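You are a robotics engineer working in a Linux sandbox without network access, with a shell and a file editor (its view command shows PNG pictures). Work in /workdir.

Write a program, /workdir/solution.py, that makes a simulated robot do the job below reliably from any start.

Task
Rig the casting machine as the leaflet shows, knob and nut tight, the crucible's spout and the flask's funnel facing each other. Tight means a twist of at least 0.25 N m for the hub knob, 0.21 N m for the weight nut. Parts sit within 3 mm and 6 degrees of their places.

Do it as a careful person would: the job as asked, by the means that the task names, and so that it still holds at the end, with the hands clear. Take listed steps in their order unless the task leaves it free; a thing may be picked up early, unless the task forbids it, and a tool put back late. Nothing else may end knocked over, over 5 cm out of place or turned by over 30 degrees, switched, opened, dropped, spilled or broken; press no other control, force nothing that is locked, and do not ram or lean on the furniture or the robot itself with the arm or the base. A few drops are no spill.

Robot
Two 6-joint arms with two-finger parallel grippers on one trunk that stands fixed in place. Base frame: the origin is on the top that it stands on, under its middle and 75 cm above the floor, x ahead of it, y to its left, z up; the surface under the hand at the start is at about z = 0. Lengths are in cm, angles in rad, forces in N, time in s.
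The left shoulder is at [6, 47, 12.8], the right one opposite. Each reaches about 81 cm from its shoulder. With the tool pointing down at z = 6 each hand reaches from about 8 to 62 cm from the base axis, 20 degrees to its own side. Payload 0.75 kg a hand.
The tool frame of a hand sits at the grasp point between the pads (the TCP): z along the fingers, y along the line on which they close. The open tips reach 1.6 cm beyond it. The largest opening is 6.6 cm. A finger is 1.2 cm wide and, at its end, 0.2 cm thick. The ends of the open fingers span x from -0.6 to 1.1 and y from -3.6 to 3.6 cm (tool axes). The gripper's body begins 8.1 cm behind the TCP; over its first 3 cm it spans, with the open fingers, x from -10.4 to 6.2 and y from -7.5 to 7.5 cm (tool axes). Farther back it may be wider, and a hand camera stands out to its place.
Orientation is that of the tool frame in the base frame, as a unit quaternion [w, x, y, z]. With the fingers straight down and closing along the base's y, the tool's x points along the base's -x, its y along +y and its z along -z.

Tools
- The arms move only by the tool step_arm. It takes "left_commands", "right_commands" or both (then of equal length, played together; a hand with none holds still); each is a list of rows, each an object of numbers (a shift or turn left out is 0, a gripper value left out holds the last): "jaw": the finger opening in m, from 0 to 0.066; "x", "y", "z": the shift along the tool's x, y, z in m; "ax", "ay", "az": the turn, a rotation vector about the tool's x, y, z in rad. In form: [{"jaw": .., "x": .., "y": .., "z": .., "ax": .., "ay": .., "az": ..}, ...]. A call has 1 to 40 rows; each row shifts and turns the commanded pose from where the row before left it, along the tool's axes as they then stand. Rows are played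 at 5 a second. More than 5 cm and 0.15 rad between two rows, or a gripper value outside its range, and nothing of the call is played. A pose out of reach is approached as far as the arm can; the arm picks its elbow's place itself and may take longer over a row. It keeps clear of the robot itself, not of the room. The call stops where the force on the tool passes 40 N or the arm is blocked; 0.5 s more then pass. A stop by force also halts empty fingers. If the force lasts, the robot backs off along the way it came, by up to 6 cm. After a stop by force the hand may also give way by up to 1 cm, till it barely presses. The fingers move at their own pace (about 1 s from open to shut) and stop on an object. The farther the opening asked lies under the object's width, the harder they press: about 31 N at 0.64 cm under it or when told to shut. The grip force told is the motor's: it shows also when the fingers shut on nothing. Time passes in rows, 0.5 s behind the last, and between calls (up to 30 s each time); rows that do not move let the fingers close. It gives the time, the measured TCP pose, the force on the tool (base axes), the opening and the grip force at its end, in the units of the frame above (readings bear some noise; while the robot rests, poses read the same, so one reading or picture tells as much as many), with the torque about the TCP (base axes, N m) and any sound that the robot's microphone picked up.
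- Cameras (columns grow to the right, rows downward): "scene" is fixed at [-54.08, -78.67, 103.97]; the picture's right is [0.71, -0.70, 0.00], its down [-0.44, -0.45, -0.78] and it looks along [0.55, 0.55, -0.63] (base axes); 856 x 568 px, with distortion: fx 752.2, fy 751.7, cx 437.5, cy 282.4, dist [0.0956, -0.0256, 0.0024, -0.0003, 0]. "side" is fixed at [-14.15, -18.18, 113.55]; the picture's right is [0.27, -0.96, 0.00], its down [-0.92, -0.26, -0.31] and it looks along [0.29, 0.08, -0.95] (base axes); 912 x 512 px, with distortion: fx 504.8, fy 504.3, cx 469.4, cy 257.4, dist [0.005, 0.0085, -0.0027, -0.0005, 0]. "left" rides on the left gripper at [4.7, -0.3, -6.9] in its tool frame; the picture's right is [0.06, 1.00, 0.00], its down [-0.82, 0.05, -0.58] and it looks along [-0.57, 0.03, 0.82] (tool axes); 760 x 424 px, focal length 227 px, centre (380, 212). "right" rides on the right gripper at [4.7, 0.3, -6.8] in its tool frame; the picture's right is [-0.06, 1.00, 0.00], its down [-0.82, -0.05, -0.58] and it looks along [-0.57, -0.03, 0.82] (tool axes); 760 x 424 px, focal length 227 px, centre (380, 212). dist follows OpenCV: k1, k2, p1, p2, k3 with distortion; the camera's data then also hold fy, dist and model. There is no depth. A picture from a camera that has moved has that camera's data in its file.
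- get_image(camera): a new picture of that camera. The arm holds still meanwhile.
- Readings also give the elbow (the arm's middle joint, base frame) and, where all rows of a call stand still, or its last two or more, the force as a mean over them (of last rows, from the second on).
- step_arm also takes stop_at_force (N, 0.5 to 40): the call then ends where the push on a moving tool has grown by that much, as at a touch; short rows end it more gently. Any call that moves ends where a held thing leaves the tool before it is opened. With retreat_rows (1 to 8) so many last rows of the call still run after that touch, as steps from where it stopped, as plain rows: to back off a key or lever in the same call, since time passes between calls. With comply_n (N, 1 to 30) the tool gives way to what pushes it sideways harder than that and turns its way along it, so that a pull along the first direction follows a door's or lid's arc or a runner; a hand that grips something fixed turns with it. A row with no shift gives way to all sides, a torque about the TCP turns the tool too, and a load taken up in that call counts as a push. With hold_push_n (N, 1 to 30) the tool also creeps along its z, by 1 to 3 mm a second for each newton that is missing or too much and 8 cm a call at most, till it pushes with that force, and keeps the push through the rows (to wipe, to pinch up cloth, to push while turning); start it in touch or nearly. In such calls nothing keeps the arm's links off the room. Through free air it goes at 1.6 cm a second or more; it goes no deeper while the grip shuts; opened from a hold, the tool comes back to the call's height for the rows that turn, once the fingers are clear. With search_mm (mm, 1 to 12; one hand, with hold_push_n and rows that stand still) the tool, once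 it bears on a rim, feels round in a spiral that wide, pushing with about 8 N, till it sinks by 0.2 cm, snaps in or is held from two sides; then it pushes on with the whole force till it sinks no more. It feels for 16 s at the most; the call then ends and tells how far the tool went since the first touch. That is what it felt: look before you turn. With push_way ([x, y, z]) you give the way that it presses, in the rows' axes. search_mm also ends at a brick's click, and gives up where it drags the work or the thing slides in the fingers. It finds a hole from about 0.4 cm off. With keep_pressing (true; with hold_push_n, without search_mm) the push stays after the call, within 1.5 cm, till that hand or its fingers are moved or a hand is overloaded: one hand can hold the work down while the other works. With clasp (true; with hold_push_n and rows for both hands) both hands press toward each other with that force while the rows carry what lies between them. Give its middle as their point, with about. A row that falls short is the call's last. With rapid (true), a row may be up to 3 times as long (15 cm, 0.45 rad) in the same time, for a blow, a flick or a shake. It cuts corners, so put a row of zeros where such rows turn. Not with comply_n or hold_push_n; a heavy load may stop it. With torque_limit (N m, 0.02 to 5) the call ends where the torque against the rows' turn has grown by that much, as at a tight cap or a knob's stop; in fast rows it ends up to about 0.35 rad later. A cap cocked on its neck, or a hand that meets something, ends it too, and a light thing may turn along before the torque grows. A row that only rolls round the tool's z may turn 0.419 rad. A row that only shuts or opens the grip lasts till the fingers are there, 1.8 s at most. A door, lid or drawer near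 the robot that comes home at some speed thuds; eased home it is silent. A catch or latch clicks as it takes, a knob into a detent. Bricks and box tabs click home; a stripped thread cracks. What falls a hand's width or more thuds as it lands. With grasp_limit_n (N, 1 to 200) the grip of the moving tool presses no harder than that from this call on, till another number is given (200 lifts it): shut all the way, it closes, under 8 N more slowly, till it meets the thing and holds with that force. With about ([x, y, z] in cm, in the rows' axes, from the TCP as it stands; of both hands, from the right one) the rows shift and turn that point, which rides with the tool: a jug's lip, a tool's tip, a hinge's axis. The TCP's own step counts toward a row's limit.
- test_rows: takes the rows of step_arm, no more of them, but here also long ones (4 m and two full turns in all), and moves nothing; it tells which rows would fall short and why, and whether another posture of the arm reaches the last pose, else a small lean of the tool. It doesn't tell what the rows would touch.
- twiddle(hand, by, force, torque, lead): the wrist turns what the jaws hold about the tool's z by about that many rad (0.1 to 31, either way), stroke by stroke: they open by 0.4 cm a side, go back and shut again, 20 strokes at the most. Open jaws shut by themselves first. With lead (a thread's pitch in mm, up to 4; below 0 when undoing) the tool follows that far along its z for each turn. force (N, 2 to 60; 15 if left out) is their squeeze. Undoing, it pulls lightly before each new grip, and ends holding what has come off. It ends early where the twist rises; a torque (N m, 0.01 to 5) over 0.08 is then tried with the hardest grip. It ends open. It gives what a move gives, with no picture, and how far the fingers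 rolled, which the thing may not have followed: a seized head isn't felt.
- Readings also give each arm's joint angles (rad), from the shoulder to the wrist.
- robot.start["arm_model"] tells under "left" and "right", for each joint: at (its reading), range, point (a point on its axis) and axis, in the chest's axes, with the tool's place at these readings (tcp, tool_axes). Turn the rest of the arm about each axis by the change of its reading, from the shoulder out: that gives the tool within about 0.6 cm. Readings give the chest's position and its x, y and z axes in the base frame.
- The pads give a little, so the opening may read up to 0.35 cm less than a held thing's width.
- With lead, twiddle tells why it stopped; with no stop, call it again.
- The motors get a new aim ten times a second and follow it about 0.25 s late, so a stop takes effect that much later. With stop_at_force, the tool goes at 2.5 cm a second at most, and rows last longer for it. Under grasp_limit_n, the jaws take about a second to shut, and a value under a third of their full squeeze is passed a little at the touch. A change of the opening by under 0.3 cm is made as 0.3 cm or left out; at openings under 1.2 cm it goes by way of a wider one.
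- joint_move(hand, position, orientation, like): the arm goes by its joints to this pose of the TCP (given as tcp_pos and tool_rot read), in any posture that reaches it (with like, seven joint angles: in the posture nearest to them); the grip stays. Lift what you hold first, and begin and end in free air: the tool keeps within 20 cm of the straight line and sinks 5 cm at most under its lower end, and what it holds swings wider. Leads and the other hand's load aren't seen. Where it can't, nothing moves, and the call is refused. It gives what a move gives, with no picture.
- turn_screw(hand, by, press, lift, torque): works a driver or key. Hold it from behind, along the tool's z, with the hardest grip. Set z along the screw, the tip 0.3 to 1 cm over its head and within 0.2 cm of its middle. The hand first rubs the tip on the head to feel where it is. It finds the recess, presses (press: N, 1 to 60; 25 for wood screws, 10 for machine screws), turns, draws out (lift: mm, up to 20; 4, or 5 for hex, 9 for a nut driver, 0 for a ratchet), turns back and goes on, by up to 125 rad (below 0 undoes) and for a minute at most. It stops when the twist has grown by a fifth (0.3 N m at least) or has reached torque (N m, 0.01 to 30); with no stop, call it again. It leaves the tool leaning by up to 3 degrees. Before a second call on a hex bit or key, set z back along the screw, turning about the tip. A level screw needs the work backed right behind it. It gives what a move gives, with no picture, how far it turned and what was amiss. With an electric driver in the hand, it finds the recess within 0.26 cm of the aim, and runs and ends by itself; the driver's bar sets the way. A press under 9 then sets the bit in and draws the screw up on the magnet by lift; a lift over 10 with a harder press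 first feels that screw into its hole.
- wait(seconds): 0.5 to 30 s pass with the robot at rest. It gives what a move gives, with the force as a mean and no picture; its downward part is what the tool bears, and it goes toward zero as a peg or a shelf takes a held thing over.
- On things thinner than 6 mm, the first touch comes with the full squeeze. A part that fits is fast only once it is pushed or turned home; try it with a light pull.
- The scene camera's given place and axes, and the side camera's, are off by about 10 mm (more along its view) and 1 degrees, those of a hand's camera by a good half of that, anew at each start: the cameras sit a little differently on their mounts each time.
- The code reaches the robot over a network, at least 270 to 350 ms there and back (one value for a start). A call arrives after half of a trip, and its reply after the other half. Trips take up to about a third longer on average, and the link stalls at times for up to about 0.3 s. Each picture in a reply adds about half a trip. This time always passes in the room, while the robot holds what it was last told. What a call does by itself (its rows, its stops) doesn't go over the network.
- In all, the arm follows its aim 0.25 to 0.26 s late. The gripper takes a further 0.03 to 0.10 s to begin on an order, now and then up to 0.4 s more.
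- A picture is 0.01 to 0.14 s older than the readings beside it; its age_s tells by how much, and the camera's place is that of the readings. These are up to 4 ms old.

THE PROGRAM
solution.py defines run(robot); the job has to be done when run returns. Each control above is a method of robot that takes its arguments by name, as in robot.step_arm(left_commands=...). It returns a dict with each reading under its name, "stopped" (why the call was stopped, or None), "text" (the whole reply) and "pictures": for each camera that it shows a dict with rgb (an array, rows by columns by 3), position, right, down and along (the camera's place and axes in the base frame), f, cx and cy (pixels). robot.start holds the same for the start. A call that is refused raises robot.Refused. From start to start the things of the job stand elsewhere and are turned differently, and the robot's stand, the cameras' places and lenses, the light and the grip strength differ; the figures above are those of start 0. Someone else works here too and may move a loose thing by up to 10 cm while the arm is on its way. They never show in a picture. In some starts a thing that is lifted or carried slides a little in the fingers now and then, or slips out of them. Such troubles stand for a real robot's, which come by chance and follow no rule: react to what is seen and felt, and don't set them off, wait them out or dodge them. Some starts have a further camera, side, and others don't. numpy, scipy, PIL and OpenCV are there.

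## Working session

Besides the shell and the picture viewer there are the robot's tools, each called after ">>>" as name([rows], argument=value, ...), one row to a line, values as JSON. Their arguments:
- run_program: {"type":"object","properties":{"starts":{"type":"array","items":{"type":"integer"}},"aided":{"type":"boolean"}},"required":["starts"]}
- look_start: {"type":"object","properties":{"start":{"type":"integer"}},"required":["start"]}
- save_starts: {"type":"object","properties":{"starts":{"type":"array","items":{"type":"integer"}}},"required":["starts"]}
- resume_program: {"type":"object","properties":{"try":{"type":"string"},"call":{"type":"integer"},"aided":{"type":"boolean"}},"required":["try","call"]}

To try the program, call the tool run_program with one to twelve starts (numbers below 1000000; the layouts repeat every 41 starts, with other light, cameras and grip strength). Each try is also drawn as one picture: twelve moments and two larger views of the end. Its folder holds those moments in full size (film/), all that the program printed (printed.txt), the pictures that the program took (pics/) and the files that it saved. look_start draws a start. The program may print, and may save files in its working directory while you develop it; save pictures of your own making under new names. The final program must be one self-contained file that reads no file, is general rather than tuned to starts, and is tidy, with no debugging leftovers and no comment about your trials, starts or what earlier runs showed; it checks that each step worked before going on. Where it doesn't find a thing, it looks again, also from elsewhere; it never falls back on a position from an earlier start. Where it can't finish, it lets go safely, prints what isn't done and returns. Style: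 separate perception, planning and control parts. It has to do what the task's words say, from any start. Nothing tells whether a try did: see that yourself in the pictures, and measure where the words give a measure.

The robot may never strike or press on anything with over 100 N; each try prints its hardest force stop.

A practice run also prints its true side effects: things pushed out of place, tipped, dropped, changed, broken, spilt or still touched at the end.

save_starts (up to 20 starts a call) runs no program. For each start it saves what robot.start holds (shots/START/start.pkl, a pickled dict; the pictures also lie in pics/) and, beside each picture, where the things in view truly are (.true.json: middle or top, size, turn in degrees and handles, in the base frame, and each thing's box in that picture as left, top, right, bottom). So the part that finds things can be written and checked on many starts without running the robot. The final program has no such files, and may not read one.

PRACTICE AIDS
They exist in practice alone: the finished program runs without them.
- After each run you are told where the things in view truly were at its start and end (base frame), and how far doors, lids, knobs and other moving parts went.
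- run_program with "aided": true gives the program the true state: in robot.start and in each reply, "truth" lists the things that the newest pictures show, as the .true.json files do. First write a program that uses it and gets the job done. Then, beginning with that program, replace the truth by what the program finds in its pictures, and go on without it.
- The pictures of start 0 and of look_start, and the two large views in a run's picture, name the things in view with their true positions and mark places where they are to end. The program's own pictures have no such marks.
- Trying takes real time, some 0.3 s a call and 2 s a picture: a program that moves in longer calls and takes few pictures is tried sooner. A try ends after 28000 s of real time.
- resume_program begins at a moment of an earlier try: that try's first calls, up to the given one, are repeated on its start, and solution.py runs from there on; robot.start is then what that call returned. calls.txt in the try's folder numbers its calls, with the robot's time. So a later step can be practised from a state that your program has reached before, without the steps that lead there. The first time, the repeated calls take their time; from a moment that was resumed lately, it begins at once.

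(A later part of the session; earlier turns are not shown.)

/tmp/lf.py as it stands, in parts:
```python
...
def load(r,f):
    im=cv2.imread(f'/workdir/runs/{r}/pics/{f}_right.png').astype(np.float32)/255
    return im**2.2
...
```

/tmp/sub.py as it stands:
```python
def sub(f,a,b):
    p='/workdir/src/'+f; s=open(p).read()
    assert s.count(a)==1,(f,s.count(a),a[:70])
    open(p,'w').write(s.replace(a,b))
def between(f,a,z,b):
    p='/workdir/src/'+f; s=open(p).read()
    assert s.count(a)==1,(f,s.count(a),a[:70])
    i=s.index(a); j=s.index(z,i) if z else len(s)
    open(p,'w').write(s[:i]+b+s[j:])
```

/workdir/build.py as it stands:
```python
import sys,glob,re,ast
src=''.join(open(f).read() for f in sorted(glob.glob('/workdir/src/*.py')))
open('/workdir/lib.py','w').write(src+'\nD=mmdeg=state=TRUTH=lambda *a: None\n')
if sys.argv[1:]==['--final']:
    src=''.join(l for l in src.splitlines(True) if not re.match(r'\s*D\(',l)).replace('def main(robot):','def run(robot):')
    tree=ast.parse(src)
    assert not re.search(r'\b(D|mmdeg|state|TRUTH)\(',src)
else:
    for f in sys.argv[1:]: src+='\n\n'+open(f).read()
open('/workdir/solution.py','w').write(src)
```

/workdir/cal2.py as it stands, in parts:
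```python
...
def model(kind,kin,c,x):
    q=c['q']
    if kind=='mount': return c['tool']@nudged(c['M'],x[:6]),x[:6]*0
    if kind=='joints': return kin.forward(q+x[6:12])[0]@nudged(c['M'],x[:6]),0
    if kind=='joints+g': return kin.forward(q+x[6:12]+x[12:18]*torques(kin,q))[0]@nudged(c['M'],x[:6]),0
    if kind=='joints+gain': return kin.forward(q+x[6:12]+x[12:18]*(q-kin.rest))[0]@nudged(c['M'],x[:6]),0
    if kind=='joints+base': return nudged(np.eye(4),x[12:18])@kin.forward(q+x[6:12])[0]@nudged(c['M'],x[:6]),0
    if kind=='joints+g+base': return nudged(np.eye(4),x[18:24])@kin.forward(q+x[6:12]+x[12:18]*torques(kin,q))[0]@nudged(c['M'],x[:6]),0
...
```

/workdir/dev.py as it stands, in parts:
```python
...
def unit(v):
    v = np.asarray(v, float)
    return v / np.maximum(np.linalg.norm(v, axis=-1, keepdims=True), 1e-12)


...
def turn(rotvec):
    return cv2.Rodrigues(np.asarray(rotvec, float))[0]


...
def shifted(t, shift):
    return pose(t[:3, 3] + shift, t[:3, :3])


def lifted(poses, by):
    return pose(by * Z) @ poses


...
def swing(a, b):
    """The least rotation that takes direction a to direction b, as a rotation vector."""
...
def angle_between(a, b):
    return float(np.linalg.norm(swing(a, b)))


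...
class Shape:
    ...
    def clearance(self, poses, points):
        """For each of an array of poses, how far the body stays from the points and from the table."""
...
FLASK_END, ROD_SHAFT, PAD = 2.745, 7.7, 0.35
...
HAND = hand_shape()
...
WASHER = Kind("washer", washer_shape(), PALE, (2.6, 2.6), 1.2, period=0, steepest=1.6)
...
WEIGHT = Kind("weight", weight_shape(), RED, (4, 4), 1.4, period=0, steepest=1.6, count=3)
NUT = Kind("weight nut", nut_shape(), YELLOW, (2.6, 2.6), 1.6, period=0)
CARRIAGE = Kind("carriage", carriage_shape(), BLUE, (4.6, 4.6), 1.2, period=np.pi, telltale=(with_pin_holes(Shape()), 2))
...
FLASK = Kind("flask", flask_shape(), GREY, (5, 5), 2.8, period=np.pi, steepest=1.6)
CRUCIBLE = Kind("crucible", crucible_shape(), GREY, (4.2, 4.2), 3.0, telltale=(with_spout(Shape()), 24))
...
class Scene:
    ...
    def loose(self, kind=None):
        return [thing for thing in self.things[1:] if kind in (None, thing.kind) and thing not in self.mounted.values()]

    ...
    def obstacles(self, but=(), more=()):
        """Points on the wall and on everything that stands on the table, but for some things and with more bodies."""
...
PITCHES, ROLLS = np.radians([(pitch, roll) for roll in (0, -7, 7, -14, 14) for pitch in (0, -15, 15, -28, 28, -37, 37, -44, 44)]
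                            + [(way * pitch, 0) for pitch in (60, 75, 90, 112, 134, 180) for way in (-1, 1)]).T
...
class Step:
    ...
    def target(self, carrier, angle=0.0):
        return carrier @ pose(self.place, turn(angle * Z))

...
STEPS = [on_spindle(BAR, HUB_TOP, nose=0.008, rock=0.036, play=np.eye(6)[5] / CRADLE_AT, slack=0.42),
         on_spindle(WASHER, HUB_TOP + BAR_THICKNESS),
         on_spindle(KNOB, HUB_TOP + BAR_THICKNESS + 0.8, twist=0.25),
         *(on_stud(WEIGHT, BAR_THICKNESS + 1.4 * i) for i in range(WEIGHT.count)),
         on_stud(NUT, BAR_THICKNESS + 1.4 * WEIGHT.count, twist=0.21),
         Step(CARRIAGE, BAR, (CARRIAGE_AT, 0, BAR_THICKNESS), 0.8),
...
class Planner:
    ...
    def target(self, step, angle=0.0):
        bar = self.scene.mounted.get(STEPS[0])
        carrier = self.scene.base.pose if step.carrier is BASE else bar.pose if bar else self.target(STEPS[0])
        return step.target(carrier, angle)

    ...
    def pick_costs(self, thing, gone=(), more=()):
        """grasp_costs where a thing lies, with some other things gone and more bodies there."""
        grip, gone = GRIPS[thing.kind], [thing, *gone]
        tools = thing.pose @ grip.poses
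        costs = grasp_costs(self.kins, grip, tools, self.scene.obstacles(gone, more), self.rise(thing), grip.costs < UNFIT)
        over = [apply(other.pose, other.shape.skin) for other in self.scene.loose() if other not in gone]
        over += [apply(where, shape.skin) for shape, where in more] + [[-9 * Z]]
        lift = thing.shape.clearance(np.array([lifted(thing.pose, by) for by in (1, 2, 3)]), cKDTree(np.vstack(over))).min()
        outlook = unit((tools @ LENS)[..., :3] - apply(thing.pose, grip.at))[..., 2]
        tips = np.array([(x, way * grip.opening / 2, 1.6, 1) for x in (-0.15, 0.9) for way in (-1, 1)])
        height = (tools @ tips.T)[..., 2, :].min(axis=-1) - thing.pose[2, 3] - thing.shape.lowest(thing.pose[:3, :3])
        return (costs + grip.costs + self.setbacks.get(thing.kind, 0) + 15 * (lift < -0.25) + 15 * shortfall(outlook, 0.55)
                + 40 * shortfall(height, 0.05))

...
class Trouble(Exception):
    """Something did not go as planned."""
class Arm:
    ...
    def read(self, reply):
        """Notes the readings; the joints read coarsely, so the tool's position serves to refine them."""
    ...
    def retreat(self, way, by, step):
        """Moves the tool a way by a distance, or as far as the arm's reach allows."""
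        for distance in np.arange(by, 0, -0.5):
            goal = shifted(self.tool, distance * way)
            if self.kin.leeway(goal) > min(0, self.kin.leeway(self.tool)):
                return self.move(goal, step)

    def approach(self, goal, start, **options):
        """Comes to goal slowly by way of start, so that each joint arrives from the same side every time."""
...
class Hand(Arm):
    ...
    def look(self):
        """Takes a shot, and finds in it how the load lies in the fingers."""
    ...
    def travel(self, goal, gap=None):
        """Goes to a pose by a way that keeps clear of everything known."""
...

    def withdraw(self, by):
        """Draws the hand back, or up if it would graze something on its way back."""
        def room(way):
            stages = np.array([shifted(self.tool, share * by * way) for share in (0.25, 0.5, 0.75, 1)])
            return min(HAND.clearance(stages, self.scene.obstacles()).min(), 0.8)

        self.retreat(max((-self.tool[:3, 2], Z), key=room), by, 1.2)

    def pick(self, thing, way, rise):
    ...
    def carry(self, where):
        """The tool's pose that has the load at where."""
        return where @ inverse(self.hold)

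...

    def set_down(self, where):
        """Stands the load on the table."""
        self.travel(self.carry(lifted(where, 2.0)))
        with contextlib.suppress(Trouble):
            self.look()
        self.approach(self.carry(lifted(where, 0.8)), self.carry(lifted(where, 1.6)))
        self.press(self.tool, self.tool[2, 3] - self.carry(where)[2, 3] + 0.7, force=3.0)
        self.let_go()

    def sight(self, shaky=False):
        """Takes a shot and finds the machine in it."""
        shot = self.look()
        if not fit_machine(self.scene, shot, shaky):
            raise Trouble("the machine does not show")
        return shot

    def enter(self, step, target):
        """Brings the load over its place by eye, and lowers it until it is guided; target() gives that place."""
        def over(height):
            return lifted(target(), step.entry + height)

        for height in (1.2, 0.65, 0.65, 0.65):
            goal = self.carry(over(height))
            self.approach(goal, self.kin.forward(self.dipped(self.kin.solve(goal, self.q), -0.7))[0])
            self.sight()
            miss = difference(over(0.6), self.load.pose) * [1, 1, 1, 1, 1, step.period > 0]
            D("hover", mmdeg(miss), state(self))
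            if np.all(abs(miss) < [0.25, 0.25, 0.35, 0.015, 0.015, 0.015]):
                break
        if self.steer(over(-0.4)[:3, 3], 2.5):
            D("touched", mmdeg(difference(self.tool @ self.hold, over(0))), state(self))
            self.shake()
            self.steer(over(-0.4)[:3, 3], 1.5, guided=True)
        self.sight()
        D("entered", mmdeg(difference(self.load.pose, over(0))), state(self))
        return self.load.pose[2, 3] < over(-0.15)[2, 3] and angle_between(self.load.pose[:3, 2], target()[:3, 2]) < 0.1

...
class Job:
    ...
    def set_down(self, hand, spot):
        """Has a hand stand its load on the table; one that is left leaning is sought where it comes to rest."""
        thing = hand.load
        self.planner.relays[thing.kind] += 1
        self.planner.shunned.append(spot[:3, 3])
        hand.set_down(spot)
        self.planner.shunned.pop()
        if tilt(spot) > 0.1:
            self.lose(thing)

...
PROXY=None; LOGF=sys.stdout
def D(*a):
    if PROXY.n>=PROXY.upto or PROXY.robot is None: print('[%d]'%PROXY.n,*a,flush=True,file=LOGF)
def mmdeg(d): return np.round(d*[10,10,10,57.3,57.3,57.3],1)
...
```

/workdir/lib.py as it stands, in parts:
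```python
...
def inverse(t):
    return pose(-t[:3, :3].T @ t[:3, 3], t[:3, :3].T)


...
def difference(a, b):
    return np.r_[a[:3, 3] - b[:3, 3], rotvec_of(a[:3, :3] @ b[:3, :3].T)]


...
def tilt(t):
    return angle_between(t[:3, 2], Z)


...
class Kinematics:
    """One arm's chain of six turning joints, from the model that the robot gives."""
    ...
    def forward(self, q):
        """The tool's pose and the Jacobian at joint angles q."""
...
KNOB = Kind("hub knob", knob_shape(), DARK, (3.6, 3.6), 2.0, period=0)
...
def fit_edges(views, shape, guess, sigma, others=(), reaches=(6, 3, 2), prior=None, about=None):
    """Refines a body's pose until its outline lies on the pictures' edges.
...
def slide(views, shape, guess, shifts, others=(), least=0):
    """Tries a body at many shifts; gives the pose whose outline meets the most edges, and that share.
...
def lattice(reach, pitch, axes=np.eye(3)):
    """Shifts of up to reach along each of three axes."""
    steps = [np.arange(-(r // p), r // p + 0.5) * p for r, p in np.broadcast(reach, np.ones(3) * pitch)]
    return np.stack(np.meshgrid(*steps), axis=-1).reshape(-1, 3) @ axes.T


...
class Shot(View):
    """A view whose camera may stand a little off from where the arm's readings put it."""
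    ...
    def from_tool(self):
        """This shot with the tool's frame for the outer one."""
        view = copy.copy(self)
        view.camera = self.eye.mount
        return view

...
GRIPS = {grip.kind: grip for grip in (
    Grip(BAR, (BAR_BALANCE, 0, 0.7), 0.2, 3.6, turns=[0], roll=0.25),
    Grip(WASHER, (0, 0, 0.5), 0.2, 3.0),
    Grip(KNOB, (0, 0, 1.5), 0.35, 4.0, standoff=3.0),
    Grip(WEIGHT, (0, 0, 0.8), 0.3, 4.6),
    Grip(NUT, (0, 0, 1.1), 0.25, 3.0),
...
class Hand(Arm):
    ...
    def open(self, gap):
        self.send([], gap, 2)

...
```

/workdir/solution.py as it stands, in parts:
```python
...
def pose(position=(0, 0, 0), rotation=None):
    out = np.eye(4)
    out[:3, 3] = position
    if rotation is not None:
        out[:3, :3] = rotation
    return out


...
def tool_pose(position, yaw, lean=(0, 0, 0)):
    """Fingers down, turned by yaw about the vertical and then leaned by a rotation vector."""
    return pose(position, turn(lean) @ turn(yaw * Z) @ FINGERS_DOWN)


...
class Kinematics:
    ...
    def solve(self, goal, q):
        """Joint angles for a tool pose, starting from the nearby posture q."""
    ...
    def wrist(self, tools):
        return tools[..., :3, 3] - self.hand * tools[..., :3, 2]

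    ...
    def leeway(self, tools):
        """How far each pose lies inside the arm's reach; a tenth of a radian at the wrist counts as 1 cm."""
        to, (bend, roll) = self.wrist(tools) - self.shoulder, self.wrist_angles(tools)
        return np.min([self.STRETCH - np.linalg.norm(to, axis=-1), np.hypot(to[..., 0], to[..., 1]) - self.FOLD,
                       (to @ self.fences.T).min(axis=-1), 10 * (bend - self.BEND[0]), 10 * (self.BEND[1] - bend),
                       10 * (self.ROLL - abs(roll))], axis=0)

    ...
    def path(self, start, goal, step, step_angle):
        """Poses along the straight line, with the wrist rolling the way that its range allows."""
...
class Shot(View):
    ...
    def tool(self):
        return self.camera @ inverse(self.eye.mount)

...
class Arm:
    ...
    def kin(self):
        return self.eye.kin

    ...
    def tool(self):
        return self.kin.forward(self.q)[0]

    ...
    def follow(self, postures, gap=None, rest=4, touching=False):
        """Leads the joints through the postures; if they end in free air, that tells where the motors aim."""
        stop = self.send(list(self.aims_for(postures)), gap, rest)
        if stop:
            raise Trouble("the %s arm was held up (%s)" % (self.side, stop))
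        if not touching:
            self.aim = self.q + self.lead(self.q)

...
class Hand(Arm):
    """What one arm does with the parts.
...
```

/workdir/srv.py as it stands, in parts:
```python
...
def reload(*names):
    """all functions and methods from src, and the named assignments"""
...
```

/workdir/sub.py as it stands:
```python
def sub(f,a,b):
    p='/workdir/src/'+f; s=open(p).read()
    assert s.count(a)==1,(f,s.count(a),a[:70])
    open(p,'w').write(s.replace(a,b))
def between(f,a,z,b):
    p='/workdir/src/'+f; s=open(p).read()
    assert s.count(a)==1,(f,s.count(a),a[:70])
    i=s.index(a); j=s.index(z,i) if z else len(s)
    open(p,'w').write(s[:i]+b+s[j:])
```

View /tmp/m.png

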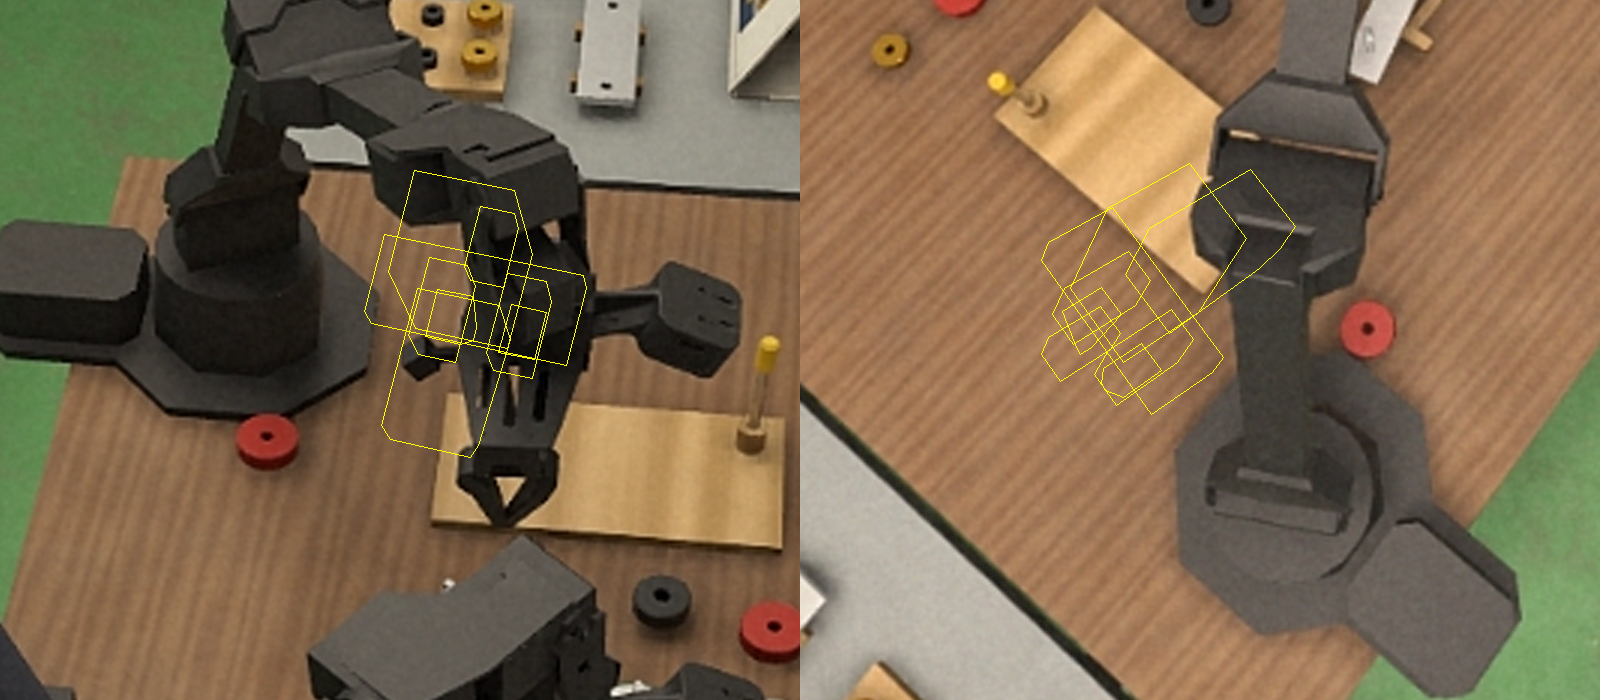

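```bash
cd /workdir && cat > x_fold.py <<'E'
def main(robot):
    h=Hand(robot,'left')
    R=Rotation.from_matrix(np.array([[0.16,0.98,0.12],[0.82,-0.2,0.53],[0.55,0.01,-0.83]])).as_matrix()
    def go(T,step=3.0):
        try: h.follow([h.kin.solve(t,q) for t,q in zip(P,[h.q]+[None]*99)][:0] or list(itertools.accumulate(h.kin.path(h.tool,T,step,0.105),lambda q,t:h.kin.solve(t,q),initial=h.q))[1:])
        except Trouble as e: print('   TROUBLE',str(e)[:150])
    P=[]
    go(tool_pose([36,48,28],0))
    for x in (32,29,27.5,26.5,25.5,24.7):
        go(pose([x,50.5,12],R))
        for z in (8,6,5,4,3.3,2.8,2.3):
            go(pose([x,50.5,z],R),0.6)
            w=h.kin.wrist(h.tool)-h.kin.shoulder
            print(x,z,np.round(h.tool[:3,3],1),'span %.1f'%np.linalg.norm(w),'lee %.1f'%h.kin.leeway(h.tool),np.round(h.q,2),np.round(h.force,1))
        robot.get_image(camera='scene')
        go(pose([x,50.5,12],R))
    print([ (k,v) for k,v in robot.start['arm_model']['left'].items() if k=='range'])
E
python3 build.py x_dev.py x_fold.py
```

```text
(no output)
```

>>> run_program(starts=[196], aided=true)

```text
start 196: the program ran to its end; ended at 128 s after 61 calls; force stops 0; side effects: none; picture: runs/059_start196/film.png
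truly, at the start (base frame, cm): casting arm middle [28.2, 2.6, 4.5], turned -75.0 degrees; thick washer middle [47.1, 12.3, 0.4], turned 56.0 degrees; counterweight middle [58.2, 34.1, 0.7], turned -150.0 degrees; counterweight middle [9.8, 34.3, 0.7], turned -24.0 degrees; counterweight middle [47.0, 19.8, 0.7], turned -111.0 degrees; stop rod middle [45.1, 37.5, 6.0], turned -90.0 degrees; flask cradle middle [18.6, -30.2, 1.4], turned -28.0 degrees; plaster flask middle [20.5, -19.4, 2.5], turned 53.0 degrees; crucible carriage middle [50.5, -22.9, 0.9], turned 160.0 degrees; crucible middle [48.2, -32.6, 1.9], turned -92.0 degrees; hub knob middle [39.2, 21.1, 1.1], turned 1.0 degrees; weight nut middle [58.9, 41.8, 0.8], turned 117.0 degrees; flask chock middle [34.5, -18.0, 1.2], turned -90.0 degrees; arm rest middle [23.7, 1.9, 0.6], turned -89.0 degrees; stepped stick middle [37.0, -46.5, 8.0], turned -90.0 degrees; end knob middle [29.5, -46.5, 2.0], turned -90.0 degrees
truly, at the end (base frame, cm): casting arm middle [28.2, 2.6, 4.5], turned -75.0 degrees; thick washer middle [47.1, 12.3, 0.4], turned 56.0 degrees; counterweight middle [58.2, 34.1, 0.7], turned -150.0 degrees; counterweight middle [9.8, 34.3, 0.7], turned -24.0 degrees; counterweight middle [47.0, 19.8, 0.7], turned -111.0 degrees; stop rod middle [45.1, 37.5, 6.0], turned -90.0 degrees; flask cradle middle [18.6, -30.2, 1.4], turned -28.0 degrees; plaster flask middle [20.5, -19.4, 2.5], turned 53.0 degrees; crucible carriage middle [50.5, -22.9, 0.9], turned 160.0 degrees; crucible middle [48.2, -32.6, 1.9], turned -92.0 degrees; hub knob middle [39.2, 21.1, 1.1], turned 1.0 degrees; weight nut middle [58.9, 41.8, 0.8], turned 117.0 degrees; weight board middle [35.0, 34.1, 1.5],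 turned -90.0 degrees; flask chock middle [34.5, -18.0, 1.2], turned -90.0 degrees; thumb nut middle [21.7, 79.5, 2.0], turned -90.0 degrees; arm rest middle [23.7, 1.9, 0.6], turned -89.0 degrees
12  2.61 -0.76  0.91 -0.85] [ 0.5 -0.1  0.8]
27.5 2.3 [27.4 50.6  2.3] span 21.2 lee 3.3 [ 0.36 -0.11  2.62 -0.78  0.89 -0.82] [ 0.4 -0.1  1.1]
26.5 8 [26.5 50.4  8.2] span 22.9 lee 2.4 [ 0.38 -0.34  2.56 -0.65  1.12 -1.04] [ 0.2 -0.   0.9]
26.5 6 [26.6 50.6  5.9] span 21.9 lee 2.6 [ 0.38 -0.26  2.6  -0.69  1.03 -0.96] [ 0.2 -0.4  1.2]
26.5 5 [26.4 50.5  5.1] span 21.4 lee 2.4 [ 0.38 -0.24  2.62 -0.7   1.   -0.93] [0.5 0.3 0.9]
26.5 4 [26.5 50.5  4. ] span 21.1 lee 2.5 [ 0.38 -0.2   2.63 -0.72  0.96 -0.89] [ 0.  -0.2  0.9]
26.5 3.3 [26.6 50.5  3.2] span 20.8 lee 2.5 [ 0.38 -0.17  2.64 -0.75  0.93 -0.86] [ 0.1 -0.5  1.2]
26.5 2.8 [26.5 50.5  2.9] span 20.6 lee 2.5 [ 0.38 -0.15  2.64 -0.76  0.91 -0.84] [0.2 0.1 1.3]
26.5 2.3 [26.5 50.5  2.3] span 20.4 lee 2.4 [ 0.38 -0.13  2.65 -0.77  0.89 -0.81] [0.4 0.2 1. ]
25.5 8 [25.7 50.4  8.1] span 22.2 lee 1.7 [ 0.4  -0.36  2.59 -0.64  1.13 -1.02] [0.2 0.2 1. ]
25.5 6 [25.6 50.6  6.1] span 21.1 lee 1.6 [ 0.4  -0.3   2.63 -0.68  1.05 -0.96] [ 0.1 -0.5  0.9]
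25.5 5 [25.5 50.5  4.9] span 20.5 lee 1.5 [ 0.4  -0.27  2.65 -0.7   1.   -0.91] [0.2 0.2 0.8]
25.5 4 [25.5 50.5  4.1] span 20.2 lee 1.5 [ 0.39 -0.24  2.66 -0.71  0.96 -0.9 ] [ 0.2 -0.4  0.9]
25.5 3.3 [25.5 50.5  3.2] span 19.9 lee 1.5 [ 0.4  -0.2   2.67 -0.73  0.94 -0.85] [0.3 0.5 1. ]
25.5 2.8 [25.6 50.5  2.8] span 19.8 lee 1.6 [ 0.4  -0.18  2.67 -0.75  0.92 -0.81] [0.5 0.2 1.1]
25.5 2.3 [25.5 50.5  2.3] span 19.7 lee 1.6 [ 0.4  -0.16  2.68 -0.76  0.91 -0.8 ] [ 0.3 -0.4  1. ]
24.7 8 [24.6 50.5  8.2] span 21.4 lee 0.6 [ 0.42 -0.41  2.62 -0.63  1.14 -1.02] [ 0.  -0.1  0.8]
24.7 6 [24.8 50.4  5.9] span 20.5 lee 1.0 [ 0.42 -0.32  2.65 -0.67  1.06 -0.94] [ 0.2 -0.4  1. ]
24.7 5 [24.7 50.5  5.1] span 20.0 lee 0.9 [ 0.42 -0.3   2.66 -0.69  1.02 -0.91] [ 0.1 -0.5  0.9]
24.7 4 [24.8 50.5  4. ] span 19.6 lee 0.9 [ 0.41 -0.26  2.68 -0.71  0.98 -0.87] [-0.  -0.7  0.8]
   TROUBLE the left arm was held up (out of reach)
24.7 3.3 [24.7 50.5  3.7] span 19.5 lee 0.9 [ 0.42 -0.24  2.68 -0.72  0.97 -0.85] [0.4 0.4 0.8]
   TROUBLE the left arm was held up (out of reach)
24.7 2.8 [24.7 50.5  3.5] span 19.3 lee 0.8 [ 0.41 -0.24  2.69 -0.72  0.95 -0.85] [ 1.6 -1.3 -1.2]
   TROUBLE the left arm was held up (out of reach)
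24.7 2.3 [25.2 50.3  3.3] span 19.3 lee 0.9 [ 0.41 -0.23  2.69 -0.74  0.93 -0.83] [ 0.1 -1.3  1.3]
[('range', [[-3.05433, 3.05433], [-1.81514, 1.22173], [0.0, 0.0], [0.03491, 3.10669], [-3.05433, 3.05433], [-1.8326, 2.19911], [-3.05433, 3.05433]])]
calls 61 cpu 1 MB 104
```

```bash
cd /workdir && cp final_v2.py solution.py; rm -f /tmp/srv_a.*; (./py srv.py 058_start196 150 a > /tmp/srv.log 2>&1 &) ; for i in $(seq 200); do [ -e /tmp/srv_a.ready ] && break; sleep 1; done; cat src/g_track.py | sed -n 1,108p; grep -n "class Shot" -A32 src/d_view.py; grep -n "class Eye" -A25 src/d_view.py
```

```text
def slid_along(view, shape, fit, others):
    """A fit of a long thing, or a clearly better one that has it lie elsewhere along its own length."""
    guess = slide([view], shape, fit.pose, lattice((11, 0.3, 0.3), 0.15, fit.pose[:3, :3]), others)[0]
    other = fit_edges([view], shape, guess, [0.3] * 3 + [0.05] * 3, others, (5, 3, 2))
    return other if other.support > fit.support + 0.08 and evidence(other) > evidence(fit) else fit


def fit_loose(scene, thing, shot, reach):
    """Fits a thing that is known to within reach, and notes its pose if it is still there."""
    others = scene.bodies(but=[thing], near=thing.middle)
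    lean = 0.1 if 0.02 < tilt(thing.pose) and abs(thing.pose[2, 2]) > 0.15 else 0.01
    guess = slide([shot], thing.shape, thing.pose, lattice((reach, reach, reach / 2), reach / 8), others)[0]
    fit = fit_edges([shot], thing.shape, guess, [reach / 2, reach / 2, reach / 4, lean, lean, 0.1], others, (5, 3, 2),
                    prior=thing.pose, about=thing.core)
    judge_colour([shot], thing.kind, fit, others)
    D("  loose", thing.kind.name, "sup %.2f cov %.2f n %d" % (fit.support, fit.cover, fit.count), mmdeg(difference(fit.pose, thing.pose)))
    if fit.support < 0.45 or fit.cover < 0.4 or fit.count < 30:
        return False
    if thing.kind is BAR and slid_along(shot, thing.shape, fit, others) is not fit:
        return False
    if np.linalg.norm(difference(find_turn([shot], thing.kind, fit.pose, others), fit.pose)) > 0.25:
        return False
    thing.pose = fit.pose
    return True


def fit_held(scene, thing, shot, holds, known):
    """A held thing's pose in the tool's frame; it was at one of holds, but may have slid or swung between the pads.

    known tells whether that hold was itself found in a picture.
    """
    view, shape, pinch = shot.from_tool(), thing.shape, np.array([PAD, 0, 1.0])
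    others = [(body, inverse(shot.tool) @ where) for body, where in scene.bodies([thing], near=shot.tool[:3, 3])]
    sigma, reaches = ([0.03] * 3 + [0.01] * 3, (3, 2)) if known else ([0.15, 0.08, 0.1, 0.02, 0.05, 0.03], (7, 4, 2))
    steady = max((fit_edges([view], shape, hold, sigma, others, reaches, about=pinch) for hold in holds), key=evidence)
    swings = [pose(pinch, turn(angle * Y)) @ pose(-pinch) @ holds[-1] for angle in np.arange(-0.6, 0.61, 0.1)]
    trials = [slide([view], shape, guess, lattice((1.2, 0.1, 1.2), 0.08), others, min(steady.count / 2, 60)) for guess in swings]
    moved = max((fit_edges([view], shape, guess, [0.3, 0.05, 0.3, 0.02, 0.2, 0.03], others, (4, 3, 2), about=pinch)
                 for guess, _ in sorted(trials, key=lambda trial: -trial[1])[:3]), key=evidence)
    D("  held sup %.2f n %d" % (steady.support, steady.count), mmdeg(difference(steady.pose, holds[0])), "moved %.2f n %d" % (moved.support, moved.count), mmdeg(difference(moved.pose, holds[0])))
    doubt = 0.08 + 0.1 * min(np.linalg.norm(difference(moved.pose, steady.pose)[:3]) / 0.3, 1)
    fit = moved if evidence(moved) > evidence(steady) + doubt * steady.count + 3 else steady
    return slid_along(view, shape, fit, others) if thing.kind is BAR and fit.support < 0.7 else fit


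def fit_machine(scene, shot, shaky=False):
    """Moves the machine to where this shot shows its base and arm, or else its other parts; tells whether it does.

    shaky tells that the casting arm may have moved on the hub; once the knob clamps it, it lies flat there.
    Until then the machine is kept turned as it was surveyed, since one shot of the round base hardly tells that.
    """
    machine, bar, believed = [scene.base, *scene.mounted.values()], scene.mounted.get(STEPS[0]), shot.camera
    clamped = any(step.twist for step in scene.mounted)
    if clamped:
        bar.pose, shaky = STEPS[0].target(scene.base.pose, heading((inverse(scene.base.pose) @ bar.pose)[:3, 0])), False
    shot.sigma = np.array([0.2, 0.2, 0.2, 0.005, 0.005, 0.005 if clamped else 0.0003])
    for frame in (machine[:2], machine):
        for thing in frame:
            shift, lean = (1e-3, 1e-4) if thing is scene.base else (0.07, 0.025) if shaky and thing is bar else (0.01, 0.002)
            thing.expect(shift, shift, shift, lean, lean, 0.02 if thing is bar and not clamped else lean)
        others = [thing for thing in scene.things if thing not in frame and thing.may_show_in(shot)]
        matches = adjust([shot], frame, [], (9, 5, 3, 2), others)
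        count = max(sum(match.count for _, match in matches), 60)
        support = sum(match.support(thing.pose) * match.count for thing, match in matches) / count
        change, shot.camera = believed @ inverse(shot.camera), believed
        D("  machine %.2f" % support, [(m.count, round(m.support(t.pose), 2)) for t, m in matches], mmdeg(difference(change @ machine[0].pose, machine[0].pose)), mmdeg(difference(bar.pose, bar.expected)) if bar else "")
        if support > 0.4:
            for thing in machine:
                thing.pose = change @ thing.pose
            return True
    return False


def fit_mounted(scene, thing, shots, place):
    """Fits a part that was let go at or over its place; tells whether it shows there.

    The parts on the spindle stand out little from what is under them, and cannot fall off, so a faint outline will do.
    """
    others = scene.bodies(but=[thing], near=thing.middle)
    guesses = [place, thing.pose, slide(shots, thing.shape, place, lattice((0.4, 0.4, 2), 0.08) + [0, 0, 1.5], others)[0],
               slide(shots, thing.shape, shifted(place, (thing.pose - place)[:3, 3]), lattice(1.0, 0.1), others)[0]]
    fits = [fit_edges(shots, thing.shape, guess, [0.15, 0.15, 0.15, 0.05, 0.05, 0.05], others, (5, 3, 2)) for guess in guesses]
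    fit = max(fits, key=lambda found: found.support + 0.04 * (found is fits[0]))
    judge_colour(shots, thing.kind, fit, others)
    D("  mounted", thing.kind.name, "cov %.2f" % fit.cover, [("%.2f" % f.support, f.count, mmdeg(difference(f.pose, place))) for f in fits])
    captive = thing.kind in (BAR, WASHER, KNOB) and np.linalg.norm((fit.pose - place)[:3, 3]) < 0.3
    if fit.support < (0.28 if captive else 0.47) or fit.cover < 0.3:
        return False
    thing.pose = find_turn(shots, CRUCIBLE, fit.pose, others) if thing.kind is CRUCIBLE else fit.pose
    return True


def find_funnel(scene, flask, shot):
    """Turns the flask's pose so that its funnel is at -x, if the shot shows either end; the other end is plain."""
    way = np.sign((shot.camera[:3, 3] - flask.core) @ flask.pose[:3, 0])
    spots = lattice((0, 1.9, 1.9), 0.15)
    spots = spots[np.linalg.norm(spots, axis=1) < 1.9]
    points = apply(flask.pose, spots + way * FLASK_END * X)
    shown = shot.inside(shot.pixel(points)) & ~shot.hidden(points, scene.bodies(but=[flask]))
    if shown.mean() < 0.7 or way * unit(shot.camera[:3, 3] - points.mean(axis=0)) @ flask.pose[:3, 0] < 0.35:
        return
    light, ramp = np.log(shot.light(shot.pixel(points[shown])[None])[0].mean(axis=1) + 0.005), spots[shown] + X
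    roughness = np.std(light - ramp @ np.linalg.lstsq(ramp, light, rcond=None)[0])
    D("  funnel", way, "%.3f" % roughness, shown.mean())
    if not 0.1 < roughness < 0.15:
        flask.pose, flask.ends_known = flask.pose @ pose(rotation=turn(np.pi * Z * ((roughness > 0.15) == (way > 0)))), True
289:class Shot(View):
290-    """A view whose camera may stand a little off from where the arm's readings put it."""
291-
292-    def __init__(self, picture, eye, q, gap):
293-        super().__init__(picture, eye.camera(q))
294-        self.eye, self.q, self.sigma = eye, q, np.array([0.07] * 3 + [0.003] * 3)
295-        self.blockers = [(finger_solids(gap), inverse(eye.mount))]
296-
297-    @property
298-    def tool(self):
299-        return self.camera @ inverse(self.eye.mount)
300-
301-    def from_tool(self):
302-        """This shot with the tool's frame for the outer one."""
303-        view = copy.copy(self)
304-        view.camera = self.eye.mount
305-        return view
306-
307-    def tint(self):
308-        """Each pixel's brightness, and its red and its blue against its green, as logarithms."""
309-        red, green, blue = np.moveaxis(np.log(cv2.GaussianBlur(self.rgb, (0, 0), 0.8) + np.float32(4)), 2, 0)
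310-        return np.dstack([(red + green + blue) / 3, red - green, blue - green])
311-
312-    def unblocked(self):
313-        return ~self.silhouette(self.riders(), 3)
314-
315-    def table_pixels(self):
316-        spots = self.on_level(np.dstack(np.meshgrid(*map(np.arange, self.size))), 0)
317-        return self.unblocked() & (abs(spots[..., 0] - 30) < 25) & (abs(spots[..., 1]) < 45)
318-
319-    @functools.cached_property
320-    def colours(self):
321-        """Each pixel's colours as flags, judged against the table top; none where the hand is in the way."""
245:class Eye:
246-    """Where an arm's fingers and camera truly are at given joint readings; learnt from the pictures."""
247-
248-    SIGMA = np.r_[[0.02] * 3, [0.05] * 3, [0.6] * 3, [0.006] * 2, 0.1, 0.1, 0.25, [0.005] * 3]
249-
250-    def __init__(self, model, mount):
251-        self.model, self.kin, self.mount = model, model, mount
252-        self.errors = np.zeros(self.SIGMA.size)
253-        self.table_tint = None
254-
255-    def find_mount(self, pictures, gap):
256-        """Finds the camera's place on the hand from the outline of the fingers."""
257-        blend = np.sqrt(np.mean([picture["rgb"].astype(np.float32) ** 2 for picture in pictures], axis=0))
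258-        view, fingers = View(dict(pictures[0], rgb=blend), self.mount), finger_edges(gap)
259-        shifts = lattice((2.2, 2.2, 0), 0.05, self.mount[:3, :3])
260-        guesses = [slide([view], fingers, pose(depth * self.mount[:3, 2]), shifts)[0] for depth in np.linspace(-3.6, 3.6, 25)]
261-        fit = max((fit_edges([view], fingers, guess, [0.8] * 3 + [0.01] * 3, reaches=(8, 6, 3, 2), prior=np.eye(4))
262-                   for guess in guesses), key=lambda found: found.support)
263-        self.mount = inverse(fit.pose) @ self.mount
264-
265-    def find_table_tint(self, shots):
266-        """Notes how the table top looks to this camera: it is what most of the pictures show."""
267-        tints = np.vstack([shot.tint()[shot.table_pixels()][::20] for shot in shots])
268-        tint = np.median(tints, axis=0)
269-        for reach in (0.2, 0.1, 0.06):
270-            tint = np.median(tints[np.linalg.norm(tints[:, 1:] - tint[1:], axis=1) < reach], axis=0)
```

```bash
cd /workdir && ./ask a <<'E'
import json
from PIL import Image
h=job.hands[0]; eye=h.eye
p0=PROXY.start['pictures']['left']
def cam(j): return pose(j['position'],Rotation.from_matrix(np.column_stack([j['right'],j['down'],j['along']])).as_matrix())
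q0=np.array(PROXY.start['left_joint angles'])[Kinematics.JOINTS]
M0=inverse(h.model.forward(q0)[0])@cam(p0)
print('mount shift',mmdeg(difference(eye.mount,M0)))
for n,guess in ((198,[-0.65,0.2,1.7,-0.5,1,0]),(204,[0.38,-0.17,2.64,-0.75,0.93,-0.86]),(209,[0.1,0.3,1.5,0,1,0])):
    j=json.load(open('/workdir/runs/057_start196/pics/%d_left.json'%n)); j['rgb']=np.array(Image.open('/workdir/runs/057_start196/pics/%d_left.png'%n).convert('RGB'))
    T=cam(j)@inverse(M0); q=np.array(guess,float)
    for _ in range(4): q=h.model.solve(T,q)
    shot=Shot(j,eye,q,3.6); print(n,'q',q,'read',T[:3,3],'corrected',shot.tool[:3,3])
    best=[]
    for lean in range(9):
        hold=inverse(GRIPS[KNOB].poses[lean,0])
        g=slide([shot.from_tool()],KNOB.shape,hold,lattice((1.2,0.1,1.2),0.08),[])[0]
        f=fit_edges([shot.from_tool()],KNOB.shape,g,[.3,.05,.3,.02,.2,.03],[],(4,3,2)); best.append(f)
    f=max(best,key=evidence); P=shot.tool@f.pose
    print('   sup %.2f n %d'%(f.support,f.count),'hold',f.pose[:3,3],'knob bottom',P[:3,3],'tilt %.2f'%tilt(P))
E
```

```text
mount shift [-0.2 -0.4  2.8 -0.4 -0.3 -0.2]
198 q [0.36 0.48 1.65 0.68 1.33 0.94] read [39.78 21.33  5.41] corrected [39.1  21.89  4.7 ]
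   sup 0.68 n 286 hold [-0.64  0.01  1.59] knob bottom [38.78 21.57  3.05] tilt 0.01
204 q [ 0.38 -0.17  2.63 -0.74  0.93 -0.86] read [26.56 50.49  3.25] corrected [27.28 50.76  3.87]
   sup 0.71 n 313 hold [-0.83  0.02  1.41] knob bottom [27.34 50.93  2.25] tilt 0.26
209 q [ 0.13  0.63  1.57 -0.87  1.29 -1.  ] read [51.67 55.74  2.65] corrected [52.21 55.8   3.5 ]
   sup 0.71 n 313 hold [-0.82  0.02  1.41] knob bottom [52.2  56.4   1.98] tilt 0.01
```

```bash
cd /workdir && pkill -f srv.py; sed -n 277,296p src/l_plan.py; cat > /tmp/e.py <<'E'
from sub import *
sub('q_hand.py','''    def withdraw(self, by):
        """Draws the hand back, or up if it would graze something on its way back."""
        def room(way):
            stages = np.array([shifted(self.tool, share * by * way) for share in (0.25, 0.5, 0.75, 1)])
            return min(HAND.clearance(stages, self.scene.obstacles()).min(), 0.8)

        self.retreat(max((-self.tool[:3, 2], Z), key=room), by, 1.2)
''','''    def room(self, tools):
        """How far the hand's body stays clear at each of some tool poses, up to as much as it needs."""
        return np.minimum(HAND.clearance(np.array(tools), self.scene.obstacles([self.load])), 0.8)

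    def withdraw(self, by):
        """Draws the hand back, or up if it would graze something on its way back."""
        def least_room(way):
            return self.room([shifted(self.tool, share * by * way) for share in (0.25, 0.5, 0.75, 1)]).min()

        self.retreat(max((-self.tool[:3, 2], Z), key=least_room), by, 1.2)
''')
sub('q_hand.py','''    def set_down(self, where):
        """Stands the load on the table."""
        self.travel(self.carry(lifted(where, 2.0)))
        with contextlib.suppress(Trouble):
            self.look()
        self.approach(''','''    def eased(self, where):
        """A pose of the load on the table, tipped from where as little as gives the hand room, should the load have swung."""
        lowest, axis = self.load.shape.lowest, unit(swing(self.carry(where)[:3, 2], -Z))
        rotations = [turn(angle * axis) @ where[:3, :3] for angle in np.arange(0, GRIPS[self.load.kind].sway * 0.7, 0.04)]
        options = [pose(where[:3, 3] + (lowest(where[:3, :3]) - lowest(rotation)) * Z, rotation) for rotation in rotations]
        return options[np.argmax(self.room([self.carry(option) for option in options]) > 0.2)]

    def set_down(self, spot):
        """Stands the load on the table."""
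        self.travel(self.carry(lifted(self.eased(spot), 2.0)))
        with contextlib.suppress(Trouble):
            self.look()
        where = self.eased(spot)
        D("set down, tipped %.2f" % angle_between(where[:3, 2], spot[:3, 2]), self.room([self.carry(spot), self.carry(where)]))
        self.approach(''')
sub('q_hand.py','''        self.sight()
        for _ in range(5):
            if not self.aloft or self.enter(step, target):
''','''        self.sight()
        D("room at place", self.room([self.carry(target())]))
        if self.aloft and self.room([self.carry(target())]) < 0:
            raise Trouble("the %s lies too far askew in the fingers" % step.kind.name)
        for _ in range(5):
            if not self.aloft or self.enter(step, target):
''')
sub('r_job.py','''        if tilt(spot) > 0.1:
''','''        if tilt(thing.pose) > 0.1:
''')
sub('l_plan.py','''        lift = thing.shape.clearance(np.array([lifted(thing.pose, by) for by in (1, 2, 3)]), cKDTree(np.vstack(over))).min()
''','''        lift = thing.shape.clearance(np.array([lifted(thing.pose, by) for by in range(1, 8)]), cKDTree(np.vstack(over))).min()
''')
E
./py /tmp/e.py; python3 build.py x_dev.py; cp solution.py dev.py; cp final_v2.py solution.py
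cat > /tmp/cmp.py <<'E'
import sys,numpy as np,io,contextlib,ast
src=open('/workdir/dev.py').read()
def method(G,cls,name):
    for n in ast.parse(src).body:
        if isinstance(n,ast.ClassDef) and n.name==cls:
            for m in n.body:
                if getattr(m,'name','')==name:
                    ns={}; exec(compile(ast.Module([m],[]),'new','exec'),G,ns); return ns[name]
for run in sys.argv[1:]:
    G={'__name__':'sol'}; exec(compile(open('/workdir/runs/%s/solution.py'%run).read(),'solution.py','exec'),G)
    G['PROXY']=G['Proxy'](None,'/workdir/runs/'+run,10**9,record=False); G['D']=lambda *a:None
    H,P=G['Hand'],G['Planner']; out=[]
    H.room=method(G,'Hand','room'); H.eased=method(G,'Hand','eased'); newpc=method(G,'Planner','pick_costs'); oldpc=P.pick_costs
    oe,osd,oc=H.enter,H.set_down,P.choose
    def enter(self,step,target):
        r=self.room([self.carry(target())])[0]
        if r<0.79: out.append(('mount',step.kind.name,G['PROXY'].n,round(float(r),2)))
        return oe(self,step,target)
    def set_down(self,spot):
        w=self.eased(spot); r=self.room([self.carry(spot),self.carry(w)])
        if r[0]<0.79: out.append(('down',self.load.kind.name,G['PROXY'].n,np.round(r,2).tolist(),round(G['angle_between'](w[:3,2],spot[:3,2]),2)))
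        th=self.load; osd(self,spot)
        if (G['tilt'](spot)>0.1)!=(G['tilt'](th.pose)>0.1): out.append(('tilt',th.kind.name,round(G['tilt'](spot),2),round(G['tilt'](th.pose),2)))
    def choose(self,step):
        P.pick_costs=newpc; b=oc(self,step); P.pick_costs=oldpc; a=oc(self,step)
        if abs(a.cost-b.cost)>0.3 or a.choice!=b.choice: out.append('%s %.1f->%s %.1f'%(a.thing.kind.name,a.cost,b.thing.kind.name,b.cost))
        return a
    H.enter,H.set_down,P.choose=enter,set_down,choose
    with contextlib.redirect_stdout(io.StringIO()):
        try: G['main'](G['PROXY'])
        except G['EndOfRecord']: out.append('END')
    print(run,out,flush=True)
E
(./py /tmp/cmp.py 058_start196 056_start188 056_start189 056_start190 056_start191 045_start145 042_start124 047_start151 > /tmp/c3.txt 2>&1 &) ; ./py /tmp/cmp.py 058_start199 056_start192 056_start193 056_start194 056_start195 042_start125 043_start123 048_start157 > /tmp/c4.txt 2>&1; cat /tmp/c3.txt /tmp/c4.txt
```

```text
        bar = self.scene.mounted.get(STEPS[0])
        return step.kind is KNOB and not self.seated(STEPS[0], bar.pose) and self.pick_costs(bar).min() < 2 * self.RELAY

    def rise(self, thing):
        """How far a thing has to be lifted to be free."""
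        return max([3.0] + [self.target(step)[2, 3] + step.entry + 1.5 - thing.pose[2, 3] for step in STEPS
                            if np.linalg.norm((self.target(step) - thing.pose)[:2, 3]) < 1.5])

    def search_points(self, kind, around):
        """Where to look for a thing, one point after the other: around a point first, if one is given, and then all over.

        What is glimpsed meanwhile is followed up at once.
        """
        def worth_a_look(point):
            return (-8 < point[0] < 68 and abs(point[1]) < 62 and all(np.linalg.norm(point - other) > 2.5 for other in visited)
                    and all(np.linalg.norm(point - thing.core) > 1.5 for thing in self.scene.things))

        visited, grid = [], [np.array([x, y, 6.0]) for x in (16, 35, 54) for y in (-36, -12, 12, 36)]
        grid += [np.array([2, y, 3.0]) for y in (-22, 22)]
        if around is None:
Still running in the background as job /tmp/bash_jobs.1000/94866fbd610f (pid 20529).
```

```bash
while pgrep -f "python3.13 /tmp/cm[p]" >/dev/null; do sleep 3; done; cat /tmp/c3.txt /tmp/c4.txt
```

```text
058_start196 ['casting arm 1.2->hub knob 4.8']
056_start188 []
056_start189 []
056_start190 []
056_start191 []
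045_start145 []
042_start124 []
047_start151 ['flask 4.0->weight 5.5', 'casting arm 2.6->weight 5.5']
058_start199 ['cradle 4.0->weight 5.5', 'casting arm 14.0->weight 5.5']
056_start192 ['flask 4.0->weight 5.5', 'casting arm 2.7->weight 5.5']
056_start193 ['casting arm 1.2->washer 5.9']
056_start194 ['flask 4.3->weight 5.6', 'casting arm 10.5->weight 5.6']
056_start195 []
042_start125 []
043_start123 []
048_start157 []
```

```bash
cd /workdir && cat > /tmp/e.py <<'E'
from sub import *
sub('l_plan.py','for by in range(1, 8)])','for by in range(1, 6)])')
E
./py /tmp/e.py; python3 build.py x_dev.py; cp solution.py dev.py; cp final_v2.py solution.py; rm -f /tmp/srv_a.*; (./py srv.py 058_start196 36 a > /tmp/srv.log 2>&1 &) ; for i in $(seq 200); do [ -e /tmp/srv_a.ready ] && break; sleep 1; done; ./ask a <<'E'
reload()
h=job.hands[0]
print([t.kind.name for t in scene.things])
m=planner.choose(STEPS[0]); print(m.thing.kind.name,m.cost,m.choice,None if m.spot is None else m.spot[:3,3])
for kind in (KNOB,WASHER,WEIGHT,NUT,CRUCIBLE,FLASK,CARRIAGE):
    th=scene.loose(kind)[0]; h.load=th
    for lean in (5,6,7,8):
      for sw in (0.26,):
        pinch=np.array([PAD,0,1.0]); hold=inverse(GRIPS[kind].poses[lean,0])
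        h.hold=pose(pinch,turn(-np.sign(PITCHES[lean])*sw*Y))@pose(-pinch)@hold
        spot=pose([50,54,-th.shape.lowest(np.eye(3))]); w=h.eased(spot)
        print(kind.name,int(np.degrees(PITCHES[lean])),'lean %.0f'%np.degrees(angle_between(h.carry(spot)[:3,2],-Z)),'tipped %.2f'%tilt(w),'z %.2f'%w[2,3],h.room([h.carry(spot),h.carry(w)]).round(2),end=' | ')
    print()
h.load=None
E
```

```text
['base', 'casting arm', 'weight', 'weight', 'weight', 'carriage', 'stop rod', 'weight nut', 'crucible', 'cradle', 'hub knob', 'flask', 'washer']
[37]   rescue hub knob 16.0 4.8 hub knob
hub knob 4.798461790504193 (0, 0, 10) [40.  51.5  0. ]
hub knob -37 lean 52 tipped 0.00 z 0.00 [0.8 0.8] | hub knob 37 lean 52 tipped 0.08 z 0.08 [-0.8   0.48] | hub knob -44 lean 59 tipped 0.04 z 0.04 [-0.09  0.34] | hub knob 44 lean 59 tipped 0.20 z 0.21 [-2.71  0.51] | 
washer -37 lean 52 tipped 0.00 z 0.00 [0.8 0.8] | washer 37 lean 52 tipped 0.08 z 0.12 [-0.95  0.41] | washer -44 lean 59 tipped 0.04 z 0.06 [-0.24  0.23] | washer 44 lean 59 tipped 0.20 z 0.30 [-2.86  0.57] | 
weight -37 lean 52 tipped 0.00 z -0.05 [0.8 0.8] | weight 37 lean 52 tipped 0.08 z 0.13 [-0.9   0.52] | weight -44 lean 59 tipped 0.04 z 0.04 [-0.19  0.31] | weight 44 lean 59 tipped 0.20 z 0.40 [-2.81  0.78] | 
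weight nut -37 lean 52 tipped 0.00 z 0.00 [0.8 0.8] | weight nut 37 lean 52 tipped 0.08 z 0.07 [-0.9   0.39] | weight nut -44 lean 59 tipped 0.04 z 0.04 [-0.19  0.24] | weight nut 44 lean 59 tipped 0.20 z 0.17 [-2.81  0.43] | 
crucible -37 lean 52 tipped 0.00 z 0.00 [0.8 0.8] | crucible 37 lean 52 tipped 0.00 z 0.00 [0.8 0.8] | crucible -44 lean 59 tipped 0.00 z 0.00 [0.8 0.8] | crucible 44 lean 59 tipped 0.08 z 0.13 [-0.56  0.79] | 
flask -37 lean 52 tipped 0.00 z 2.49 [0.8 0.8] | flask 37 lean 52 tipped 0.00 z 2.49 [0.58 0.58] | flask -44 lean 59 tipped 0.00 z 2.49 [0.8 0.8] | flask 44 lean 59 tipped 0.08 z 2.70 [-1.17  0.32] | 
carriage -37 lean 52 tipped 0.00 z 0.00 [0.8 0.8] | carriage 37 lean 52 tipped 0.08 z 0.19 [-0.95  0.48] | carriage -44 lean 59 tipped 0.04 z 0.10 [-0.24  0.26] | carriage 44 lean 59 tipped 0.20 z 0.48 [-2.86  0.75] | 
```

```bash
cd /workdir && pkill -f srv.py; cp dev.py solution.py
```

```text
(no output)
```

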